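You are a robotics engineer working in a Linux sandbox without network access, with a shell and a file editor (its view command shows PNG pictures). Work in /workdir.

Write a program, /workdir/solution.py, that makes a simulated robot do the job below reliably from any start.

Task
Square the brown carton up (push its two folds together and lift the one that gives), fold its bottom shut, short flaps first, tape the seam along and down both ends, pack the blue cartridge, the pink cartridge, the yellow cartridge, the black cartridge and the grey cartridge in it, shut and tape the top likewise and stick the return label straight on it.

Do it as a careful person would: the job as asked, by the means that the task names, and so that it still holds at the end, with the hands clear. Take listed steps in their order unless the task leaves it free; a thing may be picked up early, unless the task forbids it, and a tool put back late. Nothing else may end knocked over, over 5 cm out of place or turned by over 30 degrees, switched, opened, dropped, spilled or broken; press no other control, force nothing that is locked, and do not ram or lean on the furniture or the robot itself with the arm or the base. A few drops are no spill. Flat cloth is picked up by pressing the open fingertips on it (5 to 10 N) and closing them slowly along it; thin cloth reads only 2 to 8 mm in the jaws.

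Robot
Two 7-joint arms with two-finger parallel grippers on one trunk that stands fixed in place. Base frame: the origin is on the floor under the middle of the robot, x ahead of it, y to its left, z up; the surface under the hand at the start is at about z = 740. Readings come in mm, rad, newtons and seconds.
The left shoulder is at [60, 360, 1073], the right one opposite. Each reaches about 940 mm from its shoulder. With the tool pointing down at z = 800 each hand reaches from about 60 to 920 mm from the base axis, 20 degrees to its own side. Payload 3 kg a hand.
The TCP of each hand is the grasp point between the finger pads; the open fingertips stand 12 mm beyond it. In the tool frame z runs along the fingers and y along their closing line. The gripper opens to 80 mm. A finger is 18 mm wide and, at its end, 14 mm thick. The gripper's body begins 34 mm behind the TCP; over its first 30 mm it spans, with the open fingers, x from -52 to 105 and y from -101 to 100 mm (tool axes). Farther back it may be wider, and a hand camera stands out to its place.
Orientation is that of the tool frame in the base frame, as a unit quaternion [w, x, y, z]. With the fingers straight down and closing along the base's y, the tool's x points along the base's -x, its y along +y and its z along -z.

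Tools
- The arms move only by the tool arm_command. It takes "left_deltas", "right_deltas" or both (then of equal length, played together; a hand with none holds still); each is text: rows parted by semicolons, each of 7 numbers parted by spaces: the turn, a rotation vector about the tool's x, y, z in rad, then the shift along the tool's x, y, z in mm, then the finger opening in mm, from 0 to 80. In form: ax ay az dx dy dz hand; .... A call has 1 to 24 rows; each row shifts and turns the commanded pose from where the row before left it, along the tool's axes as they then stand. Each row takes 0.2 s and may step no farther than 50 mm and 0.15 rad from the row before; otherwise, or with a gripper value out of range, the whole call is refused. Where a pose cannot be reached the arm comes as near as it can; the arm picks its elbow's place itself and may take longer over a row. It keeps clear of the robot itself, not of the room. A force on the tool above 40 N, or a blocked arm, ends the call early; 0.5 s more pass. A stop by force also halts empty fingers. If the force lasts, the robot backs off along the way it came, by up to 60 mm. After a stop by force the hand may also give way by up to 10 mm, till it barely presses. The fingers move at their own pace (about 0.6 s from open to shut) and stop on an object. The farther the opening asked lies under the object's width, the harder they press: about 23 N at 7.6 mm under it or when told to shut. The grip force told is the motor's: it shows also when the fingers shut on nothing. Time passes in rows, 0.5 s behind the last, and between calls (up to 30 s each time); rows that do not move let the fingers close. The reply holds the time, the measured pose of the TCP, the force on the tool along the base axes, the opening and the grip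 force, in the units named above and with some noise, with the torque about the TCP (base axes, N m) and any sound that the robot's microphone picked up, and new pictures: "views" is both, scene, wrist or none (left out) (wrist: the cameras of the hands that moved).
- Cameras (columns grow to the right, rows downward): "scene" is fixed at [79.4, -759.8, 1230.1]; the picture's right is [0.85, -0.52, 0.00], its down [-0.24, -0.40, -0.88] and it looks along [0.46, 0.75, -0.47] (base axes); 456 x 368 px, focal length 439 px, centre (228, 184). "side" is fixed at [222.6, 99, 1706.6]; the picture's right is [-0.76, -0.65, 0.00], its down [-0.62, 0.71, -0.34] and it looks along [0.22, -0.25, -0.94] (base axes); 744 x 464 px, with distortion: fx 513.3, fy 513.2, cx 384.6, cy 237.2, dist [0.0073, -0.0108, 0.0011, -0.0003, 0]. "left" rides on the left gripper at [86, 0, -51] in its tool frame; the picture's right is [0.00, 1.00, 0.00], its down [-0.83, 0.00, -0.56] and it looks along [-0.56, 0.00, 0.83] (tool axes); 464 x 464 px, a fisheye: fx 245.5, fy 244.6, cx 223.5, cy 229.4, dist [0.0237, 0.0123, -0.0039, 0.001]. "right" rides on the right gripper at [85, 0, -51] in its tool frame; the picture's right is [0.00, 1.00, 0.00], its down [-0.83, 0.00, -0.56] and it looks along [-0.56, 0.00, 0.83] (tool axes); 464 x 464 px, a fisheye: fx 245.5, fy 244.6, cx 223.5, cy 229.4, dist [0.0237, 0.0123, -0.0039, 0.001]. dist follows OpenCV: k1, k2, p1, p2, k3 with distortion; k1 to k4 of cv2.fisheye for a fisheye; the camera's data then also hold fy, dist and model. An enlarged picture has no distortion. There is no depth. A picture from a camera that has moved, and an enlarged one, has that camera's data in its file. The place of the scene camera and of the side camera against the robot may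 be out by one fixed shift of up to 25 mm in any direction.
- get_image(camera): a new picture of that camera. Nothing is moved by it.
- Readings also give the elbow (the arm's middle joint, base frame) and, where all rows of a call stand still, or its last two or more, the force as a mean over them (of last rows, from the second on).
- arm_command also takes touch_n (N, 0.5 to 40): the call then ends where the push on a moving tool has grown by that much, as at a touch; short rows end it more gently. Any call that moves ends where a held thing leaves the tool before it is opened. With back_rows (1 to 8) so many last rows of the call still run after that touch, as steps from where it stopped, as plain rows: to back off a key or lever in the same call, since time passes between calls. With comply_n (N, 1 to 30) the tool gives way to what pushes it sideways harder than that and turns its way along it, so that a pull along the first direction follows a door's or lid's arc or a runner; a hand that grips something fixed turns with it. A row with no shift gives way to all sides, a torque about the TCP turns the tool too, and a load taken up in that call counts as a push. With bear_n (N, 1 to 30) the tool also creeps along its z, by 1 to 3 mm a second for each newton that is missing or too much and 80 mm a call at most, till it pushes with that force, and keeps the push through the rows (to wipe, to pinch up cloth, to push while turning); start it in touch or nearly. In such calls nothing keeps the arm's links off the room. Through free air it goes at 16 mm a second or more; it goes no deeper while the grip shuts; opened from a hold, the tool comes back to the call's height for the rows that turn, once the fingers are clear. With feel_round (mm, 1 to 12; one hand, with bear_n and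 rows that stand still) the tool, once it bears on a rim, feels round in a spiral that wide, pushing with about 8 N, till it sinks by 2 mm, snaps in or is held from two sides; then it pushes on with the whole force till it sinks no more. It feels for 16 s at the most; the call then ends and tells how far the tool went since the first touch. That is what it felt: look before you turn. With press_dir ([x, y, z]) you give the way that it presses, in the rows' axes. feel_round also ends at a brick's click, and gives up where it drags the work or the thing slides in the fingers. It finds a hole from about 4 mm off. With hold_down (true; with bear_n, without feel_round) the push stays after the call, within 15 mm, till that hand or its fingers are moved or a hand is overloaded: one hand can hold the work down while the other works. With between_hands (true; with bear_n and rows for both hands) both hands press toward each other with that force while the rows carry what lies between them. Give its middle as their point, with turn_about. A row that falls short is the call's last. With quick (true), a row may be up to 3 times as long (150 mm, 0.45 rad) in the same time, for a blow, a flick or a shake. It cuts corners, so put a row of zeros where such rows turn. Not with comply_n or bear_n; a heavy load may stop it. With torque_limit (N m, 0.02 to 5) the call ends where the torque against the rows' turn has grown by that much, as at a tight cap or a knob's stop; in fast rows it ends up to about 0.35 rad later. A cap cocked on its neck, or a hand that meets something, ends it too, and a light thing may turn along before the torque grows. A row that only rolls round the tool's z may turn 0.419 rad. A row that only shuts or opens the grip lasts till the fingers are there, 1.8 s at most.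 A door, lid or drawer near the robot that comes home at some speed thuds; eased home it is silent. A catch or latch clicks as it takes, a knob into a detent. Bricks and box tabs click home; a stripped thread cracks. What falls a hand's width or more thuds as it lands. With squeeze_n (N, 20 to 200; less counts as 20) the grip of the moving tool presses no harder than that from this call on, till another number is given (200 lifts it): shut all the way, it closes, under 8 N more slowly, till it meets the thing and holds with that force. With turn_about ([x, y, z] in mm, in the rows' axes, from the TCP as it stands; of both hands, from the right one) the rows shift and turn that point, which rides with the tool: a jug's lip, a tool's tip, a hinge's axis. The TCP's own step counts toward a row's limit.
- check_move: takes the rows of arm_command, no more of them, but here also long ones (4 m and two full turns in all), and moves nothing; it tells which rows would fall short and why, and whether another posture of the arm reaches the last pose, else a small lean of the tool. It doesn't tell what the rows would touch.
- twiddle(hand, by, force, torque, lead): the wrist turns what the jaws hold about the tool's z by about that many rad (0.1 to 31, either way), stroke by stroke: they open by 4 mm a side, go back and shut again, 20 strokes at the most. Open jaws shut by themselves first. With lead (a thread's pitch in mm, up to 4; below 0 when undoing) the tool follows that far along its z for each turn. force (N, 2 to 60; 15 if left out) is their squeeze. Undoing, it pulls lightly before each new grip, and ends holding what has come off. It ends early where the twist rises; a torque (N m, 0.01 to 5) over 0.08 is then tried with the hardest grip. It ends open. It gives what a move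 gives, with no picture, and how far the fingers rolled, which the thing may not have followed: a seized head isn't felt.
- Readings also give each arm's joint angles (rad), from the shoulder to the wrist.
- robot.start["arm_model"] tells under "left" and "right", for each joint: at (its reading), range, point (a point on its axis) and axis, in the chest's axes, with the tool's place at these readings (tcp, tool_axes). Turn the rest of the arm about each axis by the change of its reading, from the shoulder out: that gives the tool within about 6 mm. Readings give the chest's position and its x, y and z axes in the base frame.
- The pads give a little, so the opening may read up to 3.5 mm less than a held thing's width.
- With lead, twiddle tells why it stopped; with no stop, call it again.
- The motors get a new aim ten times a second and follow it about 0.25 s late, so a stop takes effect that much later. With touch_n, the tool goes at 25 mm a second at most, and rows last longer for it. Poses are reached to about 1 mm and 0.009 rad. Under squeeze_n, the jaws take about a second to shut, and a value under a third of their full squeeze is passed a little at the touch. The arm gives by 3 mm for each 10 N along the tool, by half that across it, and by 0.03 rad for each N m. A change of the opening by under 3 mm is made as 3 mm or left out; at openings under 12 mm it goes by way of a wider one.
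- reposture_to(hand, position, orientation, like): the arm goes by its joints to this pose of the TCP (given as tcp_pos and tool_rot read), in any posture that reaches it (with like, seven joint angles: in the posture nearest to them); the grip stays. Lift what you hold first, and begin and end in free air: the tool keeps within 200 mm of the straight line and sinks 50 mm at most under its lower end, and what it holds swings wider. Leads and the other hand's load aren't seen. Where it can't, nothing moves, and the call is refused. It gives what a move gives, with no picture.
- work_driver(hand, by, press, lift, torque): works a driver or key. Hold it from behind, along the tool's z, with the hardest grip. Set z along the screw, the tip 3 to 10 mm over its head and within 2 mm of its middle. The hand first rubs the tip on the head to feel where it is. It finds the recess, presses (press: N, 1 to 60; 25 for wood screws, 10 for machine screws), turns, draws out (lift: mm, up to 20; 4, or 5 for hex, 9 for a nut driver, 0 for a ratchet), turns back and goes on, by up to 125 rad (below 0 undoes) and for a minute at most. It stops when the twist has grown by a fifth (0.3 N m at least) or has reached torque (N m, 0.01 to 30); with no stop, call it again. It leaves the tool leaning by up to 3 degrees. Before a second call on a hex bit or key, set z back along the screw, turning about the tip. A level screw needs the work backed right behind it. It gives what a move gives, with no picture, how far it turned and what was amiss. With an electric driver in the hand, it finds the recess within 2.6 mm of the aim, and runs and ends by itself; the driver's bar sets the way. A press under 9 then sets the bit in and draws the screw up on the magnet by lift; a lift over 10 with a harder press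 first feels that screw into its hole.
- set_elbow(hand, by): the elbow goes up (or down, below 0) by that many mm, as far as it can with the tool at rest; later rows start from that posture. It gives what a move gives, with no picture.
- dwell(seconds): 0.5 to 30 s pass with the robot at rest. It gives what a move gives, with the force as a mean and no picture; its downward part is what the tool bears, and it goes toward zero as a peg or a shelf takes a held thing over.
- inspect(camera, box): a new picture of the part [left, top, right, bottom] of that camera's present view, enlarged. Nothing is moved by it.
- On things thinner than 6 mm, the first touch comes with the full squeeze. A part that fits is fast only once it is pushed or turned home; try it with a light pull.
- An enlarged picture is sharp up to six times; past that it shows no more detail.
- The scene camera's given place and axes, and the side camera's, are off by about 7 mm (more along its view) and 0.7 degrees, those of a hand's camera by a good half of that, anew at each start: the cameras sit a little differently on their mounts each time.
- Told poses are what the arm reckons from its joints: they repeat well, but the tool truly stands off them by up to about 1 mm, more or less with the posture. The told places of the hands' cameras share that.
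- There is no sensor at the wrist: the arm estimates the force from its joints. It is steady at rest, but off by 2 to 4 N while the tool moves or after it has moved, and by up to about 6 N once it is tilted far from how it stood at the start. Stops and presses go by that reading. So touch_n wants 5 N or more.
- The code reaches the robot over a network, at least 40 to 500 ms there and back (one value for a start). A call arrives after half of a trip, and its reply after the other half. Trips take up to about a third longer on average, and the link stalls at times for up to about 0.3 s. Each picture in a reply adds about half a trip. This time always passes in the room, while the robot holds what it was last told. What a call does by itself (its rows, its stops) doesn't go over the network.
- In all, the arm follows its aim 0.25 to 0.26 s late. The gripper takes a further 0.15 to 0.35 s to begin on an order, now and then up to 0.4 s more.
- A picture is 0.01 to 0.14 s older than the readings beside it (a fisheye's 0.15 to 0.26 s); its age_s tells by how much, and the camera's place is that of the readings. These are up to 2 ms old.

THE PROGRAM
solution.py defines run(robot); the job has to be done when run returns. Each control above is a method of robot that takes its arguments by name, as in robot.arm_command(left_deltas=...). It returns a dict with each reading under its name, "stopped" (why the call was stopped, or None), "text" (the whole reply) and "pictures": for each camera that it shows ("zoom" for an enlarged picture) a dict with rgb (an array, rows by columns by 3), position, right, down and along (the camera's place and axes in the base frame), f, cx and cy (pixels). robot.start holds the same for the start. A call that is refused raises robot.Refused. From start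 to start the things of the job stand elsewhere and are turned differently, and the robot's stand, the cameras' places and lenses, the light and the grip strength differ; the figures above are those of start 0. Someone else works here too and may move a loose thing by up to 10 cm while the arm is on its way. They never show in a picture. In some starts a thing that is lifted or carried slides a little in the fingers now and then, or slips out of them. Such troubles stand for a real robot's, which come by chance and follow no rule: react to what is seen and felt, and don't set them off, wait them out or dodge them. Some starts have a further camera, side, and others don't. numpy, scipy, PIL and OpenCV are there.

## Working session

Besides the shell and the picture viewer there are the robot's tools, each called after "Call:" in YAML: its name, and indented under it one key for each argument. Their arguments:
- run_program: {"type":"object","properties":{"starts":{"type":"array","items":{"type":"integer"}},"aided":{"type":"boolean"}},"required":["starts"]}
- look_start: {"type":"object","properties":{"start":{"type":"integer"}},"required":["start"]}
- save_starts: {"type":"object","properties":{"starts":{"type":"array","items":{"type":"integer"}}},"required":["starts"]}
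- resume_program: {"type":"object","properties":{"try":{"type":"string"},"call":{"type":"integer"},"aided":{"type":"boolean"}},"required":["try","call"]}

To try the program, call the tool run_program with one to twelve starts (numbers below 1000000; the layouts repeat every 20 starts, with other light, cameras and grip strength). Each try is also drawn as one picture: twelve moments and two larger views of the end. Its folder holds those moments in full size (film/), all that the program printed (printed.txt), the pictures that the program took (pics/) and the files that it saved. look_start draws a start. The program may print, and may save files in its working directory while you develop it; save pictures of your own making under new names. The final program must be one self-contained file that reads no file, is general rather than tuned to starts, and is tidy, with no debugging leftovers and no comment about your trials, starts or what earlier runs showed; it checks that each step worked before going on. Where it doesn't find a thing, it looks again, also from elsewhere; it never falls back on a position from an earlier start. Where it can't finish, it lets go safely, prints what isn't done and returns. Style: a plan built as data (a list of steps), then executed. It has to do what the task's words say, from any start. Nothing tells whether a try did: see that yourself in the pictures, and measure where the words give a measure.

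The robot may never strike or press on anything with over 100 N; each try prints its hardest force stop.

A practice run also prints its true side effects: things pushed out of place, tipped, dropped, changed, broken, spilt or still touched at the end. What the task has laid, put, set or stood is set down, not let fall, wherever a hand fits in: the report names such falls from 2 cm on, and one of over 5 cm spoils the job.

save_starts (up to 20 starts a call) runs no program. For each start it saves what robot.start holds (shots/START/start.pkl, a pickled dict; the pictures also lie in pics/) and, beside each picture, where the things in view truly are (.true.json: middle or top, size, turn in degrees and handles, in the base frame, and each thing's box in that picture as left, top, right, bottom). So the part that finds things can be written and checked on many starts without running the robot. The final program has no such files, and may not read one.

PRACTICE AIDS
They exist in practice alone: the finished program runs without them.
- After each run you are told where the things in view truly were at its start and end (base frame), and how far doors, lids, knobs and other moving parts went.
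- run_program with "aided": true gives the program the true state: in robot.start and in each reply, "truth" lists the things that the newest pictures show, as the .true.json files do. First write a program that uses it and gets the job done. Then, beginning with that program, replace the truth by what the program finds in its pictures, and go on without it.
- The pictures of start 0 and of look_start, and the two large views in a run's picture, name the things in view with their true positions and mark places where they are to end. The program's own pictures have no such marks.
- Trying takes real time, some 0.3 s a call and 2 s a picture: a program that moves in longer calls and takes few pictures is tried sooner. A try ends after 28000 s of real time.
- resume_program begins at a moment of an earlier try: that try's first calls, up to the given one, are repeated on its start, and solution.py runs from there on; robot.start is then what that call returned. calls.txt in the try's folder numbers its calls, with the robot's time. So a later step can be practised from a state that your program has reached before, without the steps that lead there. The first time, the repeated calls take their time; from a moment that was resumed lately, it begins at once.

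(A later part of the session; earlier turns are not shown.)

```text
869] F[-3  0 -2] g40.0  
   738 r [ 536 -246  862] F[-3 -1 -1] g40.0  
   739 r [ 530 -268  865] F[-1 -2 -2] g40.0  
   740 r [ 529 -268 1071] F[-2  0 -4] g40.0  
   741 r [ 573 -240 1070] F[-2 -3  0] g40.0 RP 
   742 r [ 572 -240  994] F[-4 -1 -3] g80.1  
    743 label (539 -231 -104) err -0.8 1.0 -0.1
#26 finish @743 t1696
   744 r [ 572 -240 1070] F[-2  0 -2] g80.1  
   745 r [ 400 -650 1090] F[-2 -1 -2] g80.1 RP 
LEFT 0
                                                                                                                                                                                                                                                                                                                                                                                                                                                                                                                                                                                                                                                                                                                                                                                                                                                                                                                                                                                                                                                                                                                                                                                                                                                                                                                                                                                                                                                                                                                                                                                                                                                                                                                                                                                                                                                                                                                                                                               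                                                                                                 
END t1700 [(10, 'there is no tape on the left end 14 mm down, the l')]

start 45: the program ran to its end; ended at 621 s after 304 calls; force stops 2, the hardest at 40 N; side effects: none; picture: runs/096_start45/film.png
truly, at the start (base frame, mm): brown carton middle [534.0, -313.0, 742.0], turned -93.0 degrees; blue cartridge middle [394.0, -69.0, 764.0], turned -87.0 degrees; brown carton inside top [489.0, -310.0, 818.0], turned -93.0 degrees; pink cartridge middle [450.0, -69.0, 764.0], turned -92.0 degrees; yellow cartridge middle [506.0, -68.0, 764.0], turned -88.0 degrees; black cartridge middle [562.0, -67.0, 764.0], turned -86.0 degrees; grey cartridge middle [618.0, -66.0, 764.0], turned -91.0 degrees; return label middle [452.0, 93.0, 815.0], turned -101.0 degrees; label feeder middle [485.0, 87.0, 777.0], turned -101.0 degrees; brown carton left wall middle [536.0, -278.0, 748.0], turned to 2.0 degrees (shut 90.0, open 0.0); brown carton left bottom flap middle [451.0, -273.0, 748.0], turned to 0.0 degrees (shut 90.0, open 0.0); cartridge tray middle [506.0, -68.0, 747.0], turned -89.0 degrees; brown carton front bottom flap middle [445.0, -308.0, 742.0], turned to 0.0 degrees (shut 90.0, open 0.0); brown carton left top flap middle [620.0, -283.0, 748.0], turned to 0.0 degrees (shut 90.0, open 0.0); brown carton front top flap middle [622.0, -318.0, 742.0], turned to 0.0 degrees (shut 90.0, open 0.0); brown carton back wall middle [525.0, -463.0, 751.0], turned to 178.0 degrees (shut 90.0, open 0.0)
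truly, at the end (base frame, mm): brown carton middle [339.0, -250.0, 866.0], turned -93.0 degrees; blue cartridge middle [394.0, -69.0, 764.0], turned -87.0 degrees; brown carton inside top [415.0, -254.0, 911.0], turned -93.0 degrees; pink cartridge middle [450.0, -69.0, 764.0], turned -92.0 degrees; yellow cartridge middle [506.0, -68.0, 764.0], turned -88.0 degrees; black cartridge middle [562.0, -67.0, 764.0], turned -86.0 degrees; grey cartridge middle [618.0, -66.0, 764.0], turned -91.0 degrees; return label middle [452.0, 93.0, 815.0], turned -101.0 degrees; green tape gun middle [543.0, -573.0, 767.0], turned -87.0 degrees; brown carton right wall middle [409.0, -368.0, 866.0], turned to 88.0 degrees (shut 90.0, open 0.0); brown carton right bottom flap middle [412.0, -330.0, 913.0], turned to 90.0 degrees (shut 90.0, open 0.0); green two-by-four brick middle [601.0, 500.0, 752.0], turned 91.0 degrees; blue two-by-two brick middle [661.0, 483.0, 752.0], turned -92.0 degrees; brown carton right top flap middle [409.0, -368.0, 782.0], turned to -0.0 degrees (shut 90.0, open 0.0); brown carton back bottom flap middle [461.0, -261.0, 940.0], turned to 53.2 degrees (shut 90.0, open 0.0); brown carton front bottom flap middle [368.0, -251.0, 941.0], turned to 50.9 degrees (shut 90.0, open 0.0)
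truly, parts that move: brown carton left wall turns from 90 (shut) to 0 (open) degrees: 2 at the start, 2 to 134.9 on the way, 87.5 at the end; brown carton left bottom flap turns from 90 (shut) to 0 (open) degrees: 0 at the start, 0 to 147.8 on the way, 88.5 at the end; brown carton front bottom flap turns from 90 (shut) to 0 (open) degrees: 0 at the start, 0 to 87.3 on the way, 50.9 at the end; brown carton left top flap turns from 90 (shut) to 0 (open) degrees: 0 at the start, 0 to 0 on the way, 0 at the end; brown carton front top flap turns from 90 (shut) to 0 (open) degrees: 0 at the start, -0.5 to 10.6 on the way, 10.6 at the end; brown carton back wall turns from 90 (shut) to 0 (open) degrees: 178 at the start, 45.1 to 178 on the way, 92 at the end; brown carton back bottom flap turns from 90 (shut) to 0 (open) degrees: 0 at the start, -2 to 90.3 on the way, 53.2 at the end; brown carton back top flap turns from 90 (shut) to 0 (open) degrees: 0 at the start, 0 to 1.9 on the way, 0.1 at the end
tape gun for the bottom: stopped in row 9 (right hand): the arm was blocked (forearm on something outside); the commanded pose is now the measured one
   298 r [ 562 -446 1068] F[ 0 -2  0] g44.5  
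   299 r [ 400 -650 1090] F[ 0 -2 -1] g44.5 RP 
LEFT 20
                                                                                                                                                                                                                                                                                                                                                                                                                                                                                                                                                                                                                                                                                                                                                                                                                                                                                                                                                                                                                                                                                                                                                                                                                                                                                                                                                                                                                                                                                                                                                                                                                                                                                                                                                                                                                                                                                                                                                                                                                                                                                
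END t620 [(7, 'stopped in row 14 (right hand): the force on the t'), (7, 'stopped in row 9 (right hand): the arm was blocked'), (7, 'stopped in row 9 (right hand): the arm was blocked'), (7, 'stopped in row 9 (right hand): the arm was blocked')]

start 48: the program ran to its end; ended at 572 s after 281 calls; force stops 1, the hardest at 40 N; side effects: none; picture: runs/096_start48/film.png
truly, at the start (base frame, mm): brown carton middle [465.0, -238.0, 742.0], turned -118.0 degrees; blue cartridge middle [440.0, -8.0, 764.0], turned -87.0 degrees; brown carton inside top [426.0, -217.0, 818.0], turned -118.0 degrees; pink cartridge middle [496.0, -7.0, 764.0], turned -92.0 degrees; yellow cartridge middle [552.0, -6.0, 764.0], turned -88.0 degrees; black cartridge middle [608.0, -4.0, 764.0], turned -86.0 degrees; grey cartridge middle [664.0, -3.0, 764.0], turned -91.0 degrees; return label middle [408.0, 146.0, 815.0], turned -94.0 degrees; brown carton back wall middle [395.0, -370.0, 751.0], turned to 178.0 degrees (shut 90.0, open 0.0); brown carton back top flap middle [473.0, -412.0, 751.0], turned to 0.0 degrees (shut 90.0, open 0.0); brown carton front top flap middle [544.0, -279.0, 742.0], turned to 0.0 degrees (shut 90.0, open 0.0); brown carton left wall middle [482.0, -207.0, 748.0], turned to 2.0 degrees (shut 90.0, open 0.0); brown carton left top flap middle [557.0, -247.0, 748.0], turned to 0.0 degrees (shut 90.0, open 0.0); brown carton back bottom flap middle [316.0, -328.0, 751.0], turned to 0.0 degrees (shut 90.0, open 0.0); brown carton front bottom flap middle [387.0, -196.0, 742.0], turned to 0.0 degrees (shut 90.0, open 0.0); brown carton left bottom flap middle [407.0, -167.0, 748.0], turned to 0.0 degrees (shut 90.0, open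 0.0)
truly, at the end (base frame, mm): brown carton middle [399.0, -284.0, 866.0], turned -139.0 degrees; blue cartridge middle [440.0, -8.0, 764.0], turned -87.0 degrees; pink cartridge middle [496.0, -7.0, 764.0], turned -92.0 degrees; yellow cartridge middle [552.0, -6.0, 764.0], turned -88.0 degrees; black cartridge middle [608.0, -4.0, 764.0], turned -86.0 degrees; grey cartridge middle [664.0, -3.0, 764.0], turned -91.0 degrees; return label middle [408.0, 146.0, 815.0], turned -94.0 degrees; brown carton right bottom flap middle [392.0, -393.0, 913.0], turned to 90.5 degrees (shut 90.0, open 0.0); brown carton back bottom flap middle [475.0, -381.0, 940.0], turned to 52.9 degrees (shut 90.0, open 0.0); brown carton right wall middle [362.0, -417.0, 866.0], turned to 88.0 degrees (shut 90.0, open 0.0); brown carton back wall middle [495.0, -404.0, 866.0], turned to 92.0 degrees (shut 90.0, open 0.0); green tape gun middle [498.0, -455.0, 789.0], turned -135.0 degrees; brown carton front bottom flap middle [418.0, -307.0, 941.0], turned to 51.7 degrees (shut 90.0, open 0.0); brown carton right top flap middle [362.0, -417.0, 782.0], turned to 0.0 degrees (shut 90.0, open 0.0); label feeder middle [441.0, 144.0, 777.0], turned -94.0 degrees; brown carton back top flap middle [495.0, -403.0, 778.0], turned to 1.0 degrees (shut 90.0, open 0.0)
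truly, parts that move: brown carton back wall turns from 90 (shut) to 0 (open) degrees: 178 at the start, 45 to 178 on the way, 92 at the end; brown carton back top flap turns from 90 (shut) to 0 (open) degrees: 0 at the start, 0 to 2.8 on the way, 1 at the end; brown carton front top flap turns from 90 (shut) to 0 (open) degrees: 0 at the start, -1.5 to 1.1 on the way, -1.4 at the end; brown carton left wall turns from 90 (shut) to 0 (open) degrees: 2 at the start, 2 to 98 on the way, 88 at the end; brown carton left top flap turns from 90 (shut) to 0 (open) degrees: 0 at the start, 0 to 0 on the way, 0 at the end; brown carton back bottom flap turns from 90 (shut) to 0 (open) degrees: 0 at the start, -2 to 90.2 on the way, 52.9 at the end; brown carton front bottom flap turns from 90 (shut) to 0 (open) degrees: 0 at the start, 0 to 88.5 on the way, 51.7 at the end; brown carton left bottom flap turns from 90 (shut) to 0 (open) degrees: 0 at the start, 0 to 146.8 on the way, 88.6 at the end
OUND ([498.0, -455.0, 789.0])
    279 OVERTURNED NOT FOUND ([498.0, -455.0, 789.0])
FAILED 279 [('take_gun', 1514), ('pick_gun_up', 1496)]
Could not take the tape gun for the bottom: the tape gun is not to be seen
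   280 r [ 392 -476 1070] F[-1  2  1] g79.8  
   281 r [ 400 -651 1090] F[0 2 1] g79.8 RP 
LEFT 20
                                                                                                                                                                                                                                                                                                                                                                                                                                                                                                                                                                                                                                                                                                                                                                                                                                                                                                                                                                                                                                                                                                                                                                                                                                                                                                                                                                                                                                                                                                                                                                                                                                                                                                                                                                                                                                                                                                                                                                                                                                                                                
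END t571 [(7, 'stopped in row 20 (right hand): the arm was blocke'), (7, 'the tape gun is not to be seen'), (7, 'the tape gun is not to be seen'), (7, 'the tape gun is not to be seen')]

start 49: the program ran to its end; ended at 634 s after 300 calls; force stops 3, the hardest at 44 N; side effects: none; picture: runs/096_start49/film.png
truly, at the start (base frame, mm): brown carton middle [512.0, -173.0, 742.0], turned -76.0 degrees; blue cartridge middle [439.0, 30.0, 764.0], turned -87.0 degrees; brown carton inside top [468.0, -183.0, 818.0], turned -76.0 degrees; pink cartridge middle [495.0, 31.0, 764.0], turned -92.0 degrees; yellow cartridge middle [551.0, 33.0, 764.0], turned -88.0 degrees; black cartridge middle [607.0, 34.0, 764.0], turned -86.0 degrees; grey cartridge middle [663.0, 35.0, 764.0], turned -91.0 degrees; return label middle [482.0, 180.0, 815.0], turned -81.0 degrees; brown carton back wall middle [547.0, -318.0, 751.0], turned to 178.0 degrees (shut 90.0, open 0.0); brown carton back top flap middle [634.0, -297.0, 751.0], turned to 0.0 degrees (shut 90.0, open 0.0); label feeder middle [514.0, 186.0, 777.0], turned -81.0 degrees; brown carton right wall middle [556.0, -353.0, 744.0], turned to 2.0 degrees (shut 90.0, open 0.0); brown carton right top flap middle [638.0, -332.0, 744.0], turned to -0.0 degrees (shut 90.0, open 0.0); brown carton back bottom flap middle [461.0, -339.0, 751.0], turned to 0.0 degrees (shut 90.0, open 0.0); brown carton right bottom flap middle [473.0, -373.0, 744.0], turned to -0.0 degrees (shut 90.0, open 0.0); brown carton front top flap middle [598.0, -151.0, 742.0], turned to 0.0 degrees (shut 90.0, open 0.0)
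truly, at the end (base frame, mm): brown carton middle [387.0, -267.0, 866.0], turned -141.0 degrees; blue cartridge middle [439.0, 39.0, 764.0], turned -89.0 degrees; brown carton inside top [436.0, -327.0, 911.0], turned -141.0 degrees; pink cartridge middle [495.0, 39.0, 764.0], turned -94.0 degrees; yellow cartridge middle [551.0, 38.0, 764.0], turned -90.0 degrees; black cartridge middle [607.0, 38.0, 764.0], turned -88.0 degrees; grey cartridge middle [663.0, 37.0, 764.0], turned -93.0 degrees; return label middle [482.0, 180.0, 815.0], turned -81.0 degrees; brown carton right bottom flap middle [379.0, -374.0, 913.0], turned to 90.9 degrees (shut 90.0, open 0.0); brown carton back bottom flap middle [464.0, -363.0, 940.0], turned to 52.8 degrees (shut 90.0, open 0.0); brown carton right wall middle [349.0, -398.0, 866.0], turned to 89.5 degrees (shut 90.0, open 0.0); brown carton back wall middle [484.0, -387.0, 866.0], turned to 90.5 degrees (shut 90.0, open 0.0); green tape gun middle [292.0, -468.0, 769.0], turned -3.0 degrees; label feeder middle [514.0, 186.0, 777.0], turned -81.0 degrees; brown carton front bottom flap middle [406.0, -291.0, 941.0], turned to 52.2 degrees (shut 90.0, open 0.0); brown carton right top flap middle [350.0, -397.0, 782.0], turned to 1.2 degrees (shut 90.0, open 0.0)
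truly, parts that move: brown carton back wall turns from 90 (shut) to 0 (open) degrees: 178 at the start, 45.1 to 178 on the way, 90.5 at the end; brown carton back top flap turns from 90 (shut) to 0 (open) degrees: 0 at the start, 0 to 2.6 on the way, 0.6 at the end; brown carton right wall turns from 90 (shut) to 0 (open) degrees: 2 at the start, 2 to 134.9 on the way, 89.5 at the end; brown carton right top flap turns from 90 (shut) to 0 (open) degrees: -0 at the start, -0 to 1.2 on the way, 1.2 at the end; brown carton back bottom flap turns from 90 (shut) to 0 (open) degrees: 0 at the start, -2.1 to 90.3 on the way, 52.8 at the end; brown carton right bottom flap turns from 90 (shut) to 0 (open) degrees: -0 at the start, -0 to 152.5 on the way, 90.9 at the end; brown carton front top flap turns from 90 (shut) to 0 (open) degrees: 0 at the start, -0.4 to 1.6 on the way, -0.3 at the end; brown carton left wall turns from 90 (shut) to 0 (open) degrees: 2 at the start, 2 to 96.5 on the way, 89.5 at the end
r -1.0 0.3 -0.2
   292 r [ 259 -485  958] F[1 1 1] g44.9  
FAILED 292 [('take_gun', 1514), ('pick_gun_up', 1505)]
Could not take the tape gun for the bottom: the right hand fell short of its pose
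   293 r [ 259 -485 1070] F[ 0 -1  0] g44.9  
   294 r [ 400 -650 1090] F[-1  1  0] g44.9 RP 
LEFT 20
                                                                                                                                                                                                                                                                                                                                                                                                                                                                                                                                                                                                                                                                                                                                                                                                                                                                                                                                                                                                                                                                                                                                                                                                                                                                                                                                                                                                                                                                                                                                                                                                                                                                                                                                                                                                                                                                                                                                                                                                                                                                                
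END t633 [(7, 'stopped in row 18 (right hand): the force on the t'), (7, 'the tape gun is not to be seen'), (7, 'the carton had to make way for the gun'), (7, 'the right hand fell short of its pose')]

start 41: the program ran to its end; ended at 608 s after 305 calls; force stops 2, the hardest at 53 N; side effects: none; picture: runs/096_start41/film.png
truly, at the start (base frame, mm): brown carton middle [486.0, -236.0, 742.0], turned -95.0 degrees; blue cartridge middle [367.0, -19.0, 764.0], turned -90.0 degrees; brown carton inside top [442.0, -232.0, 818.0], turned -95.0 degrees; pink cartridge middle [422.0, -22.0, 764.0], turned -95.0 degrees; yellow cartridge middle [478.0, -24.0, 764.0], turned -91.0 degrees; black cartridge middle [535.0, -26.0, 764.0], turned -89.0 degrees; grey cartridge middle [590.0, -29.0, 764.0], turned -94.0 degrees; return label middle [462.0, 137.0, 815.0], turned -78.0 degrees; brown carton front top flap middle [575.0, -245.0, 742.0], turned to 0.0 degrees (shut 90.0, open 0.0); brown carton back top flap middle [561.0, -394.0, 751.0], turned to 0.0 degrees (shut 90.0, open 0.0); brown carton left top flap middle [574.0, -209.0, 748.0], turned to 0.0 degrees (shut 90.0, open 0.0); carton leaflet middle [809.0, -245.0, 873.0], turned -81.0 degrees; brown carton right top flap middle [554.0, -429.0, 744.0], turned to -0.0 degrees (shut 90.0, open 0.0); label feeder middle [495.0, 144.0, 777.0], turned -78.0 degrees; brown carton back wall middle [472.0, -386.0, 751.0], turned to 178.0 degrees (shut 90.0, open 0.0); brown carton left wall middle [490.0, -201.0, 748.0], turned to 2.0 degrees (shut 90.0, open 0.0)
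truly, at the end (base frame, mm): brown carton middle [389.0, -268.0, 866.0], turned -141.0 degrees; blue cartridge middle [367.0, -19.0, 764.0], turned -90.0 degrees; brown carton inside top [437.0, -328.0, 911.0], turned -141.0 degrees; pink cartridge middle [422.0, -22.0, 764.0], turned -95.0 degrees; yellow cartridge middle [478.0, -24.0, 764.0], turned -91.0 degrees; black cartridge middle [535.0, -26.0, 764.0], turned -89.0 degrees; grey cartridge middle [590.0, -29.0, 764.0], turned -94.0 degrees; return label middle [462.0, 137.0, 815.0], turned -78.0 degrees; green tape gun middle [462.0, -624.0, 767.0], turned -113.0 degrees; brown carton back bottom flap middle [461.0, -369.0, 940.0], turned to 52.7 degrees (shut 90.0, open 0.0); brown carton right bottom flap middle [378.0, -378.0, 914.0], turned to 88.8 degrees (shut 90.0, open 0.0); brown carton right wall middle [347.0, -400.0, 866.0], turned to 87.4 degrees (shut 90.0, open 0.0); brown carton back wall middle [480.0, -393.0, 866.0], turned to 92.6 degrees (shut 90.0, open 0.0); green two-by-four brick middle [551.0, 550.0, 752.0], turned 91.0 degrees; blue two-by-two brick middle [611.0, 533.0, 752.0], turned -92.0 degrees; brown carton front bottom flap middle [408.0, -292.0, 941.0], turned to 51.7 degrees (shut 90.0, open 0.0)
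truly, parts that move: brown carton front top flap turns from 90 (shut) to 0 (open) degrees: 0 at the start, -0.1 to 1 on the way, -0.1 at the end; brown carton back top flap turns from 90 (shut) to 0 (open) degrees: 0 at the start, 0 to 0.8 on the way, 0.6 at the end; brown carton left top flap turns from 90 (shut) to 0 (open) degrees: 0 at the start, 0 to 0 on the way, 0 at the end; brown carton right top flap turns from 90 (shut) to 0 (open) degrees: -0 at the start, -0 to -0 on the way, -0 at the end; brown carton back wall turns from 90 (shut) to 0 (open) degrees: 178 at the start, 45 to 178 on the way, 92.6 at the end; brown carton left wall turns from 90 (shut) to 0 (open) degrees: 2 at the start, 2 to 135 on the way, 87.4 at the end; brown carton right wall turns from 90 (shut) to 0 (open) degrees: 2 at the start, 2 to 135 on the way, 87.4 at the end; brown carton back bottom flap turns from 90 (shut) to 0 (open) degrees: 0 at the start, -2.1 to 90.3 on the way, 52.7 at the end
 303 OVERTURNED NOT FOUND ([462.0, -624.0, 767.0])
FAILED 303 [('take_gun', 1514), ('pick_gun_up', 1496)]
Could not take the tape gun for the bottom: the tape gun does not stay in its place
   304 r [ 490 -601 1069] F[1 1 1] g79.9  
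   305 r [ 400 -650 1090] F[0 0 1] g79.9 RP 
LEFT 20
                                                                                                                                                                                                                                                                                                                                                                                                                                                                                                                                                                                                                                                                                                                                                                                                                                                                                                                                                                                                                                                                                                                                                                                                                                                                                                                                                                                                                                                                                                                                                                                                                                                                                                                                                                                                                                                                                                                                                                                                                                                                                
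END t607 [(7, 'stopped in row 18 (right hand): the force on the t'), (7, 'the tape gun does not stay in its place'), (7, 'the tape gun does not stay in its place'), (7, 'the tape gun does not stay in its place')]
```

```bash
cd /workdir && ls && wc -l src/*.py && ls runs | tail -20
```

```text
bev.py
bik.py
build.py
cd1.py
cd2.py
cd3.py
ed.py
kin.py
last.sh
lb1.py
leaflets.pkl
lg.sh
lib0.py
lz.sh
m.png
mock.py
mont.py
mounts.pkl
mounts2.pkl
o1.py
o10.py
o11.py
o2.py
o3.py
o4.py
o5.py
o6.py
o7.py
o8.py
o9.py
off.py
old
pics
pk1.py
pk2.py
pk3.py
pk4.py
rl.py
runs
scan1.py
scan2.py
shots
solution.py
src
start0
sv.py
t1.py
t10.py
t11.py
t12.py
t2.py
t3.py
t4.py
t5.py
t6.py
t7.py
t8.py
t9.py
tri.py
v
ve.py
x1.py
   175 src/a_base.py
   214 src/b_arms.py
   617 src/c_eyes.py
   197 src/d_poses.py
   608 src/e_job.py
    32 src/f_run.py
    17 src/t_truth.py
   129 src/z_dev.py
  1989 total
091_start32
091_start35
092_start31
093_start31
094_start27
094_start34
095_start20
095_start34
095_start36
095_start37
095_start38
095_start39
096_start34
096_start38
096_start41
096_start43
096_start45
096_start48
096_start49
096_start53
```

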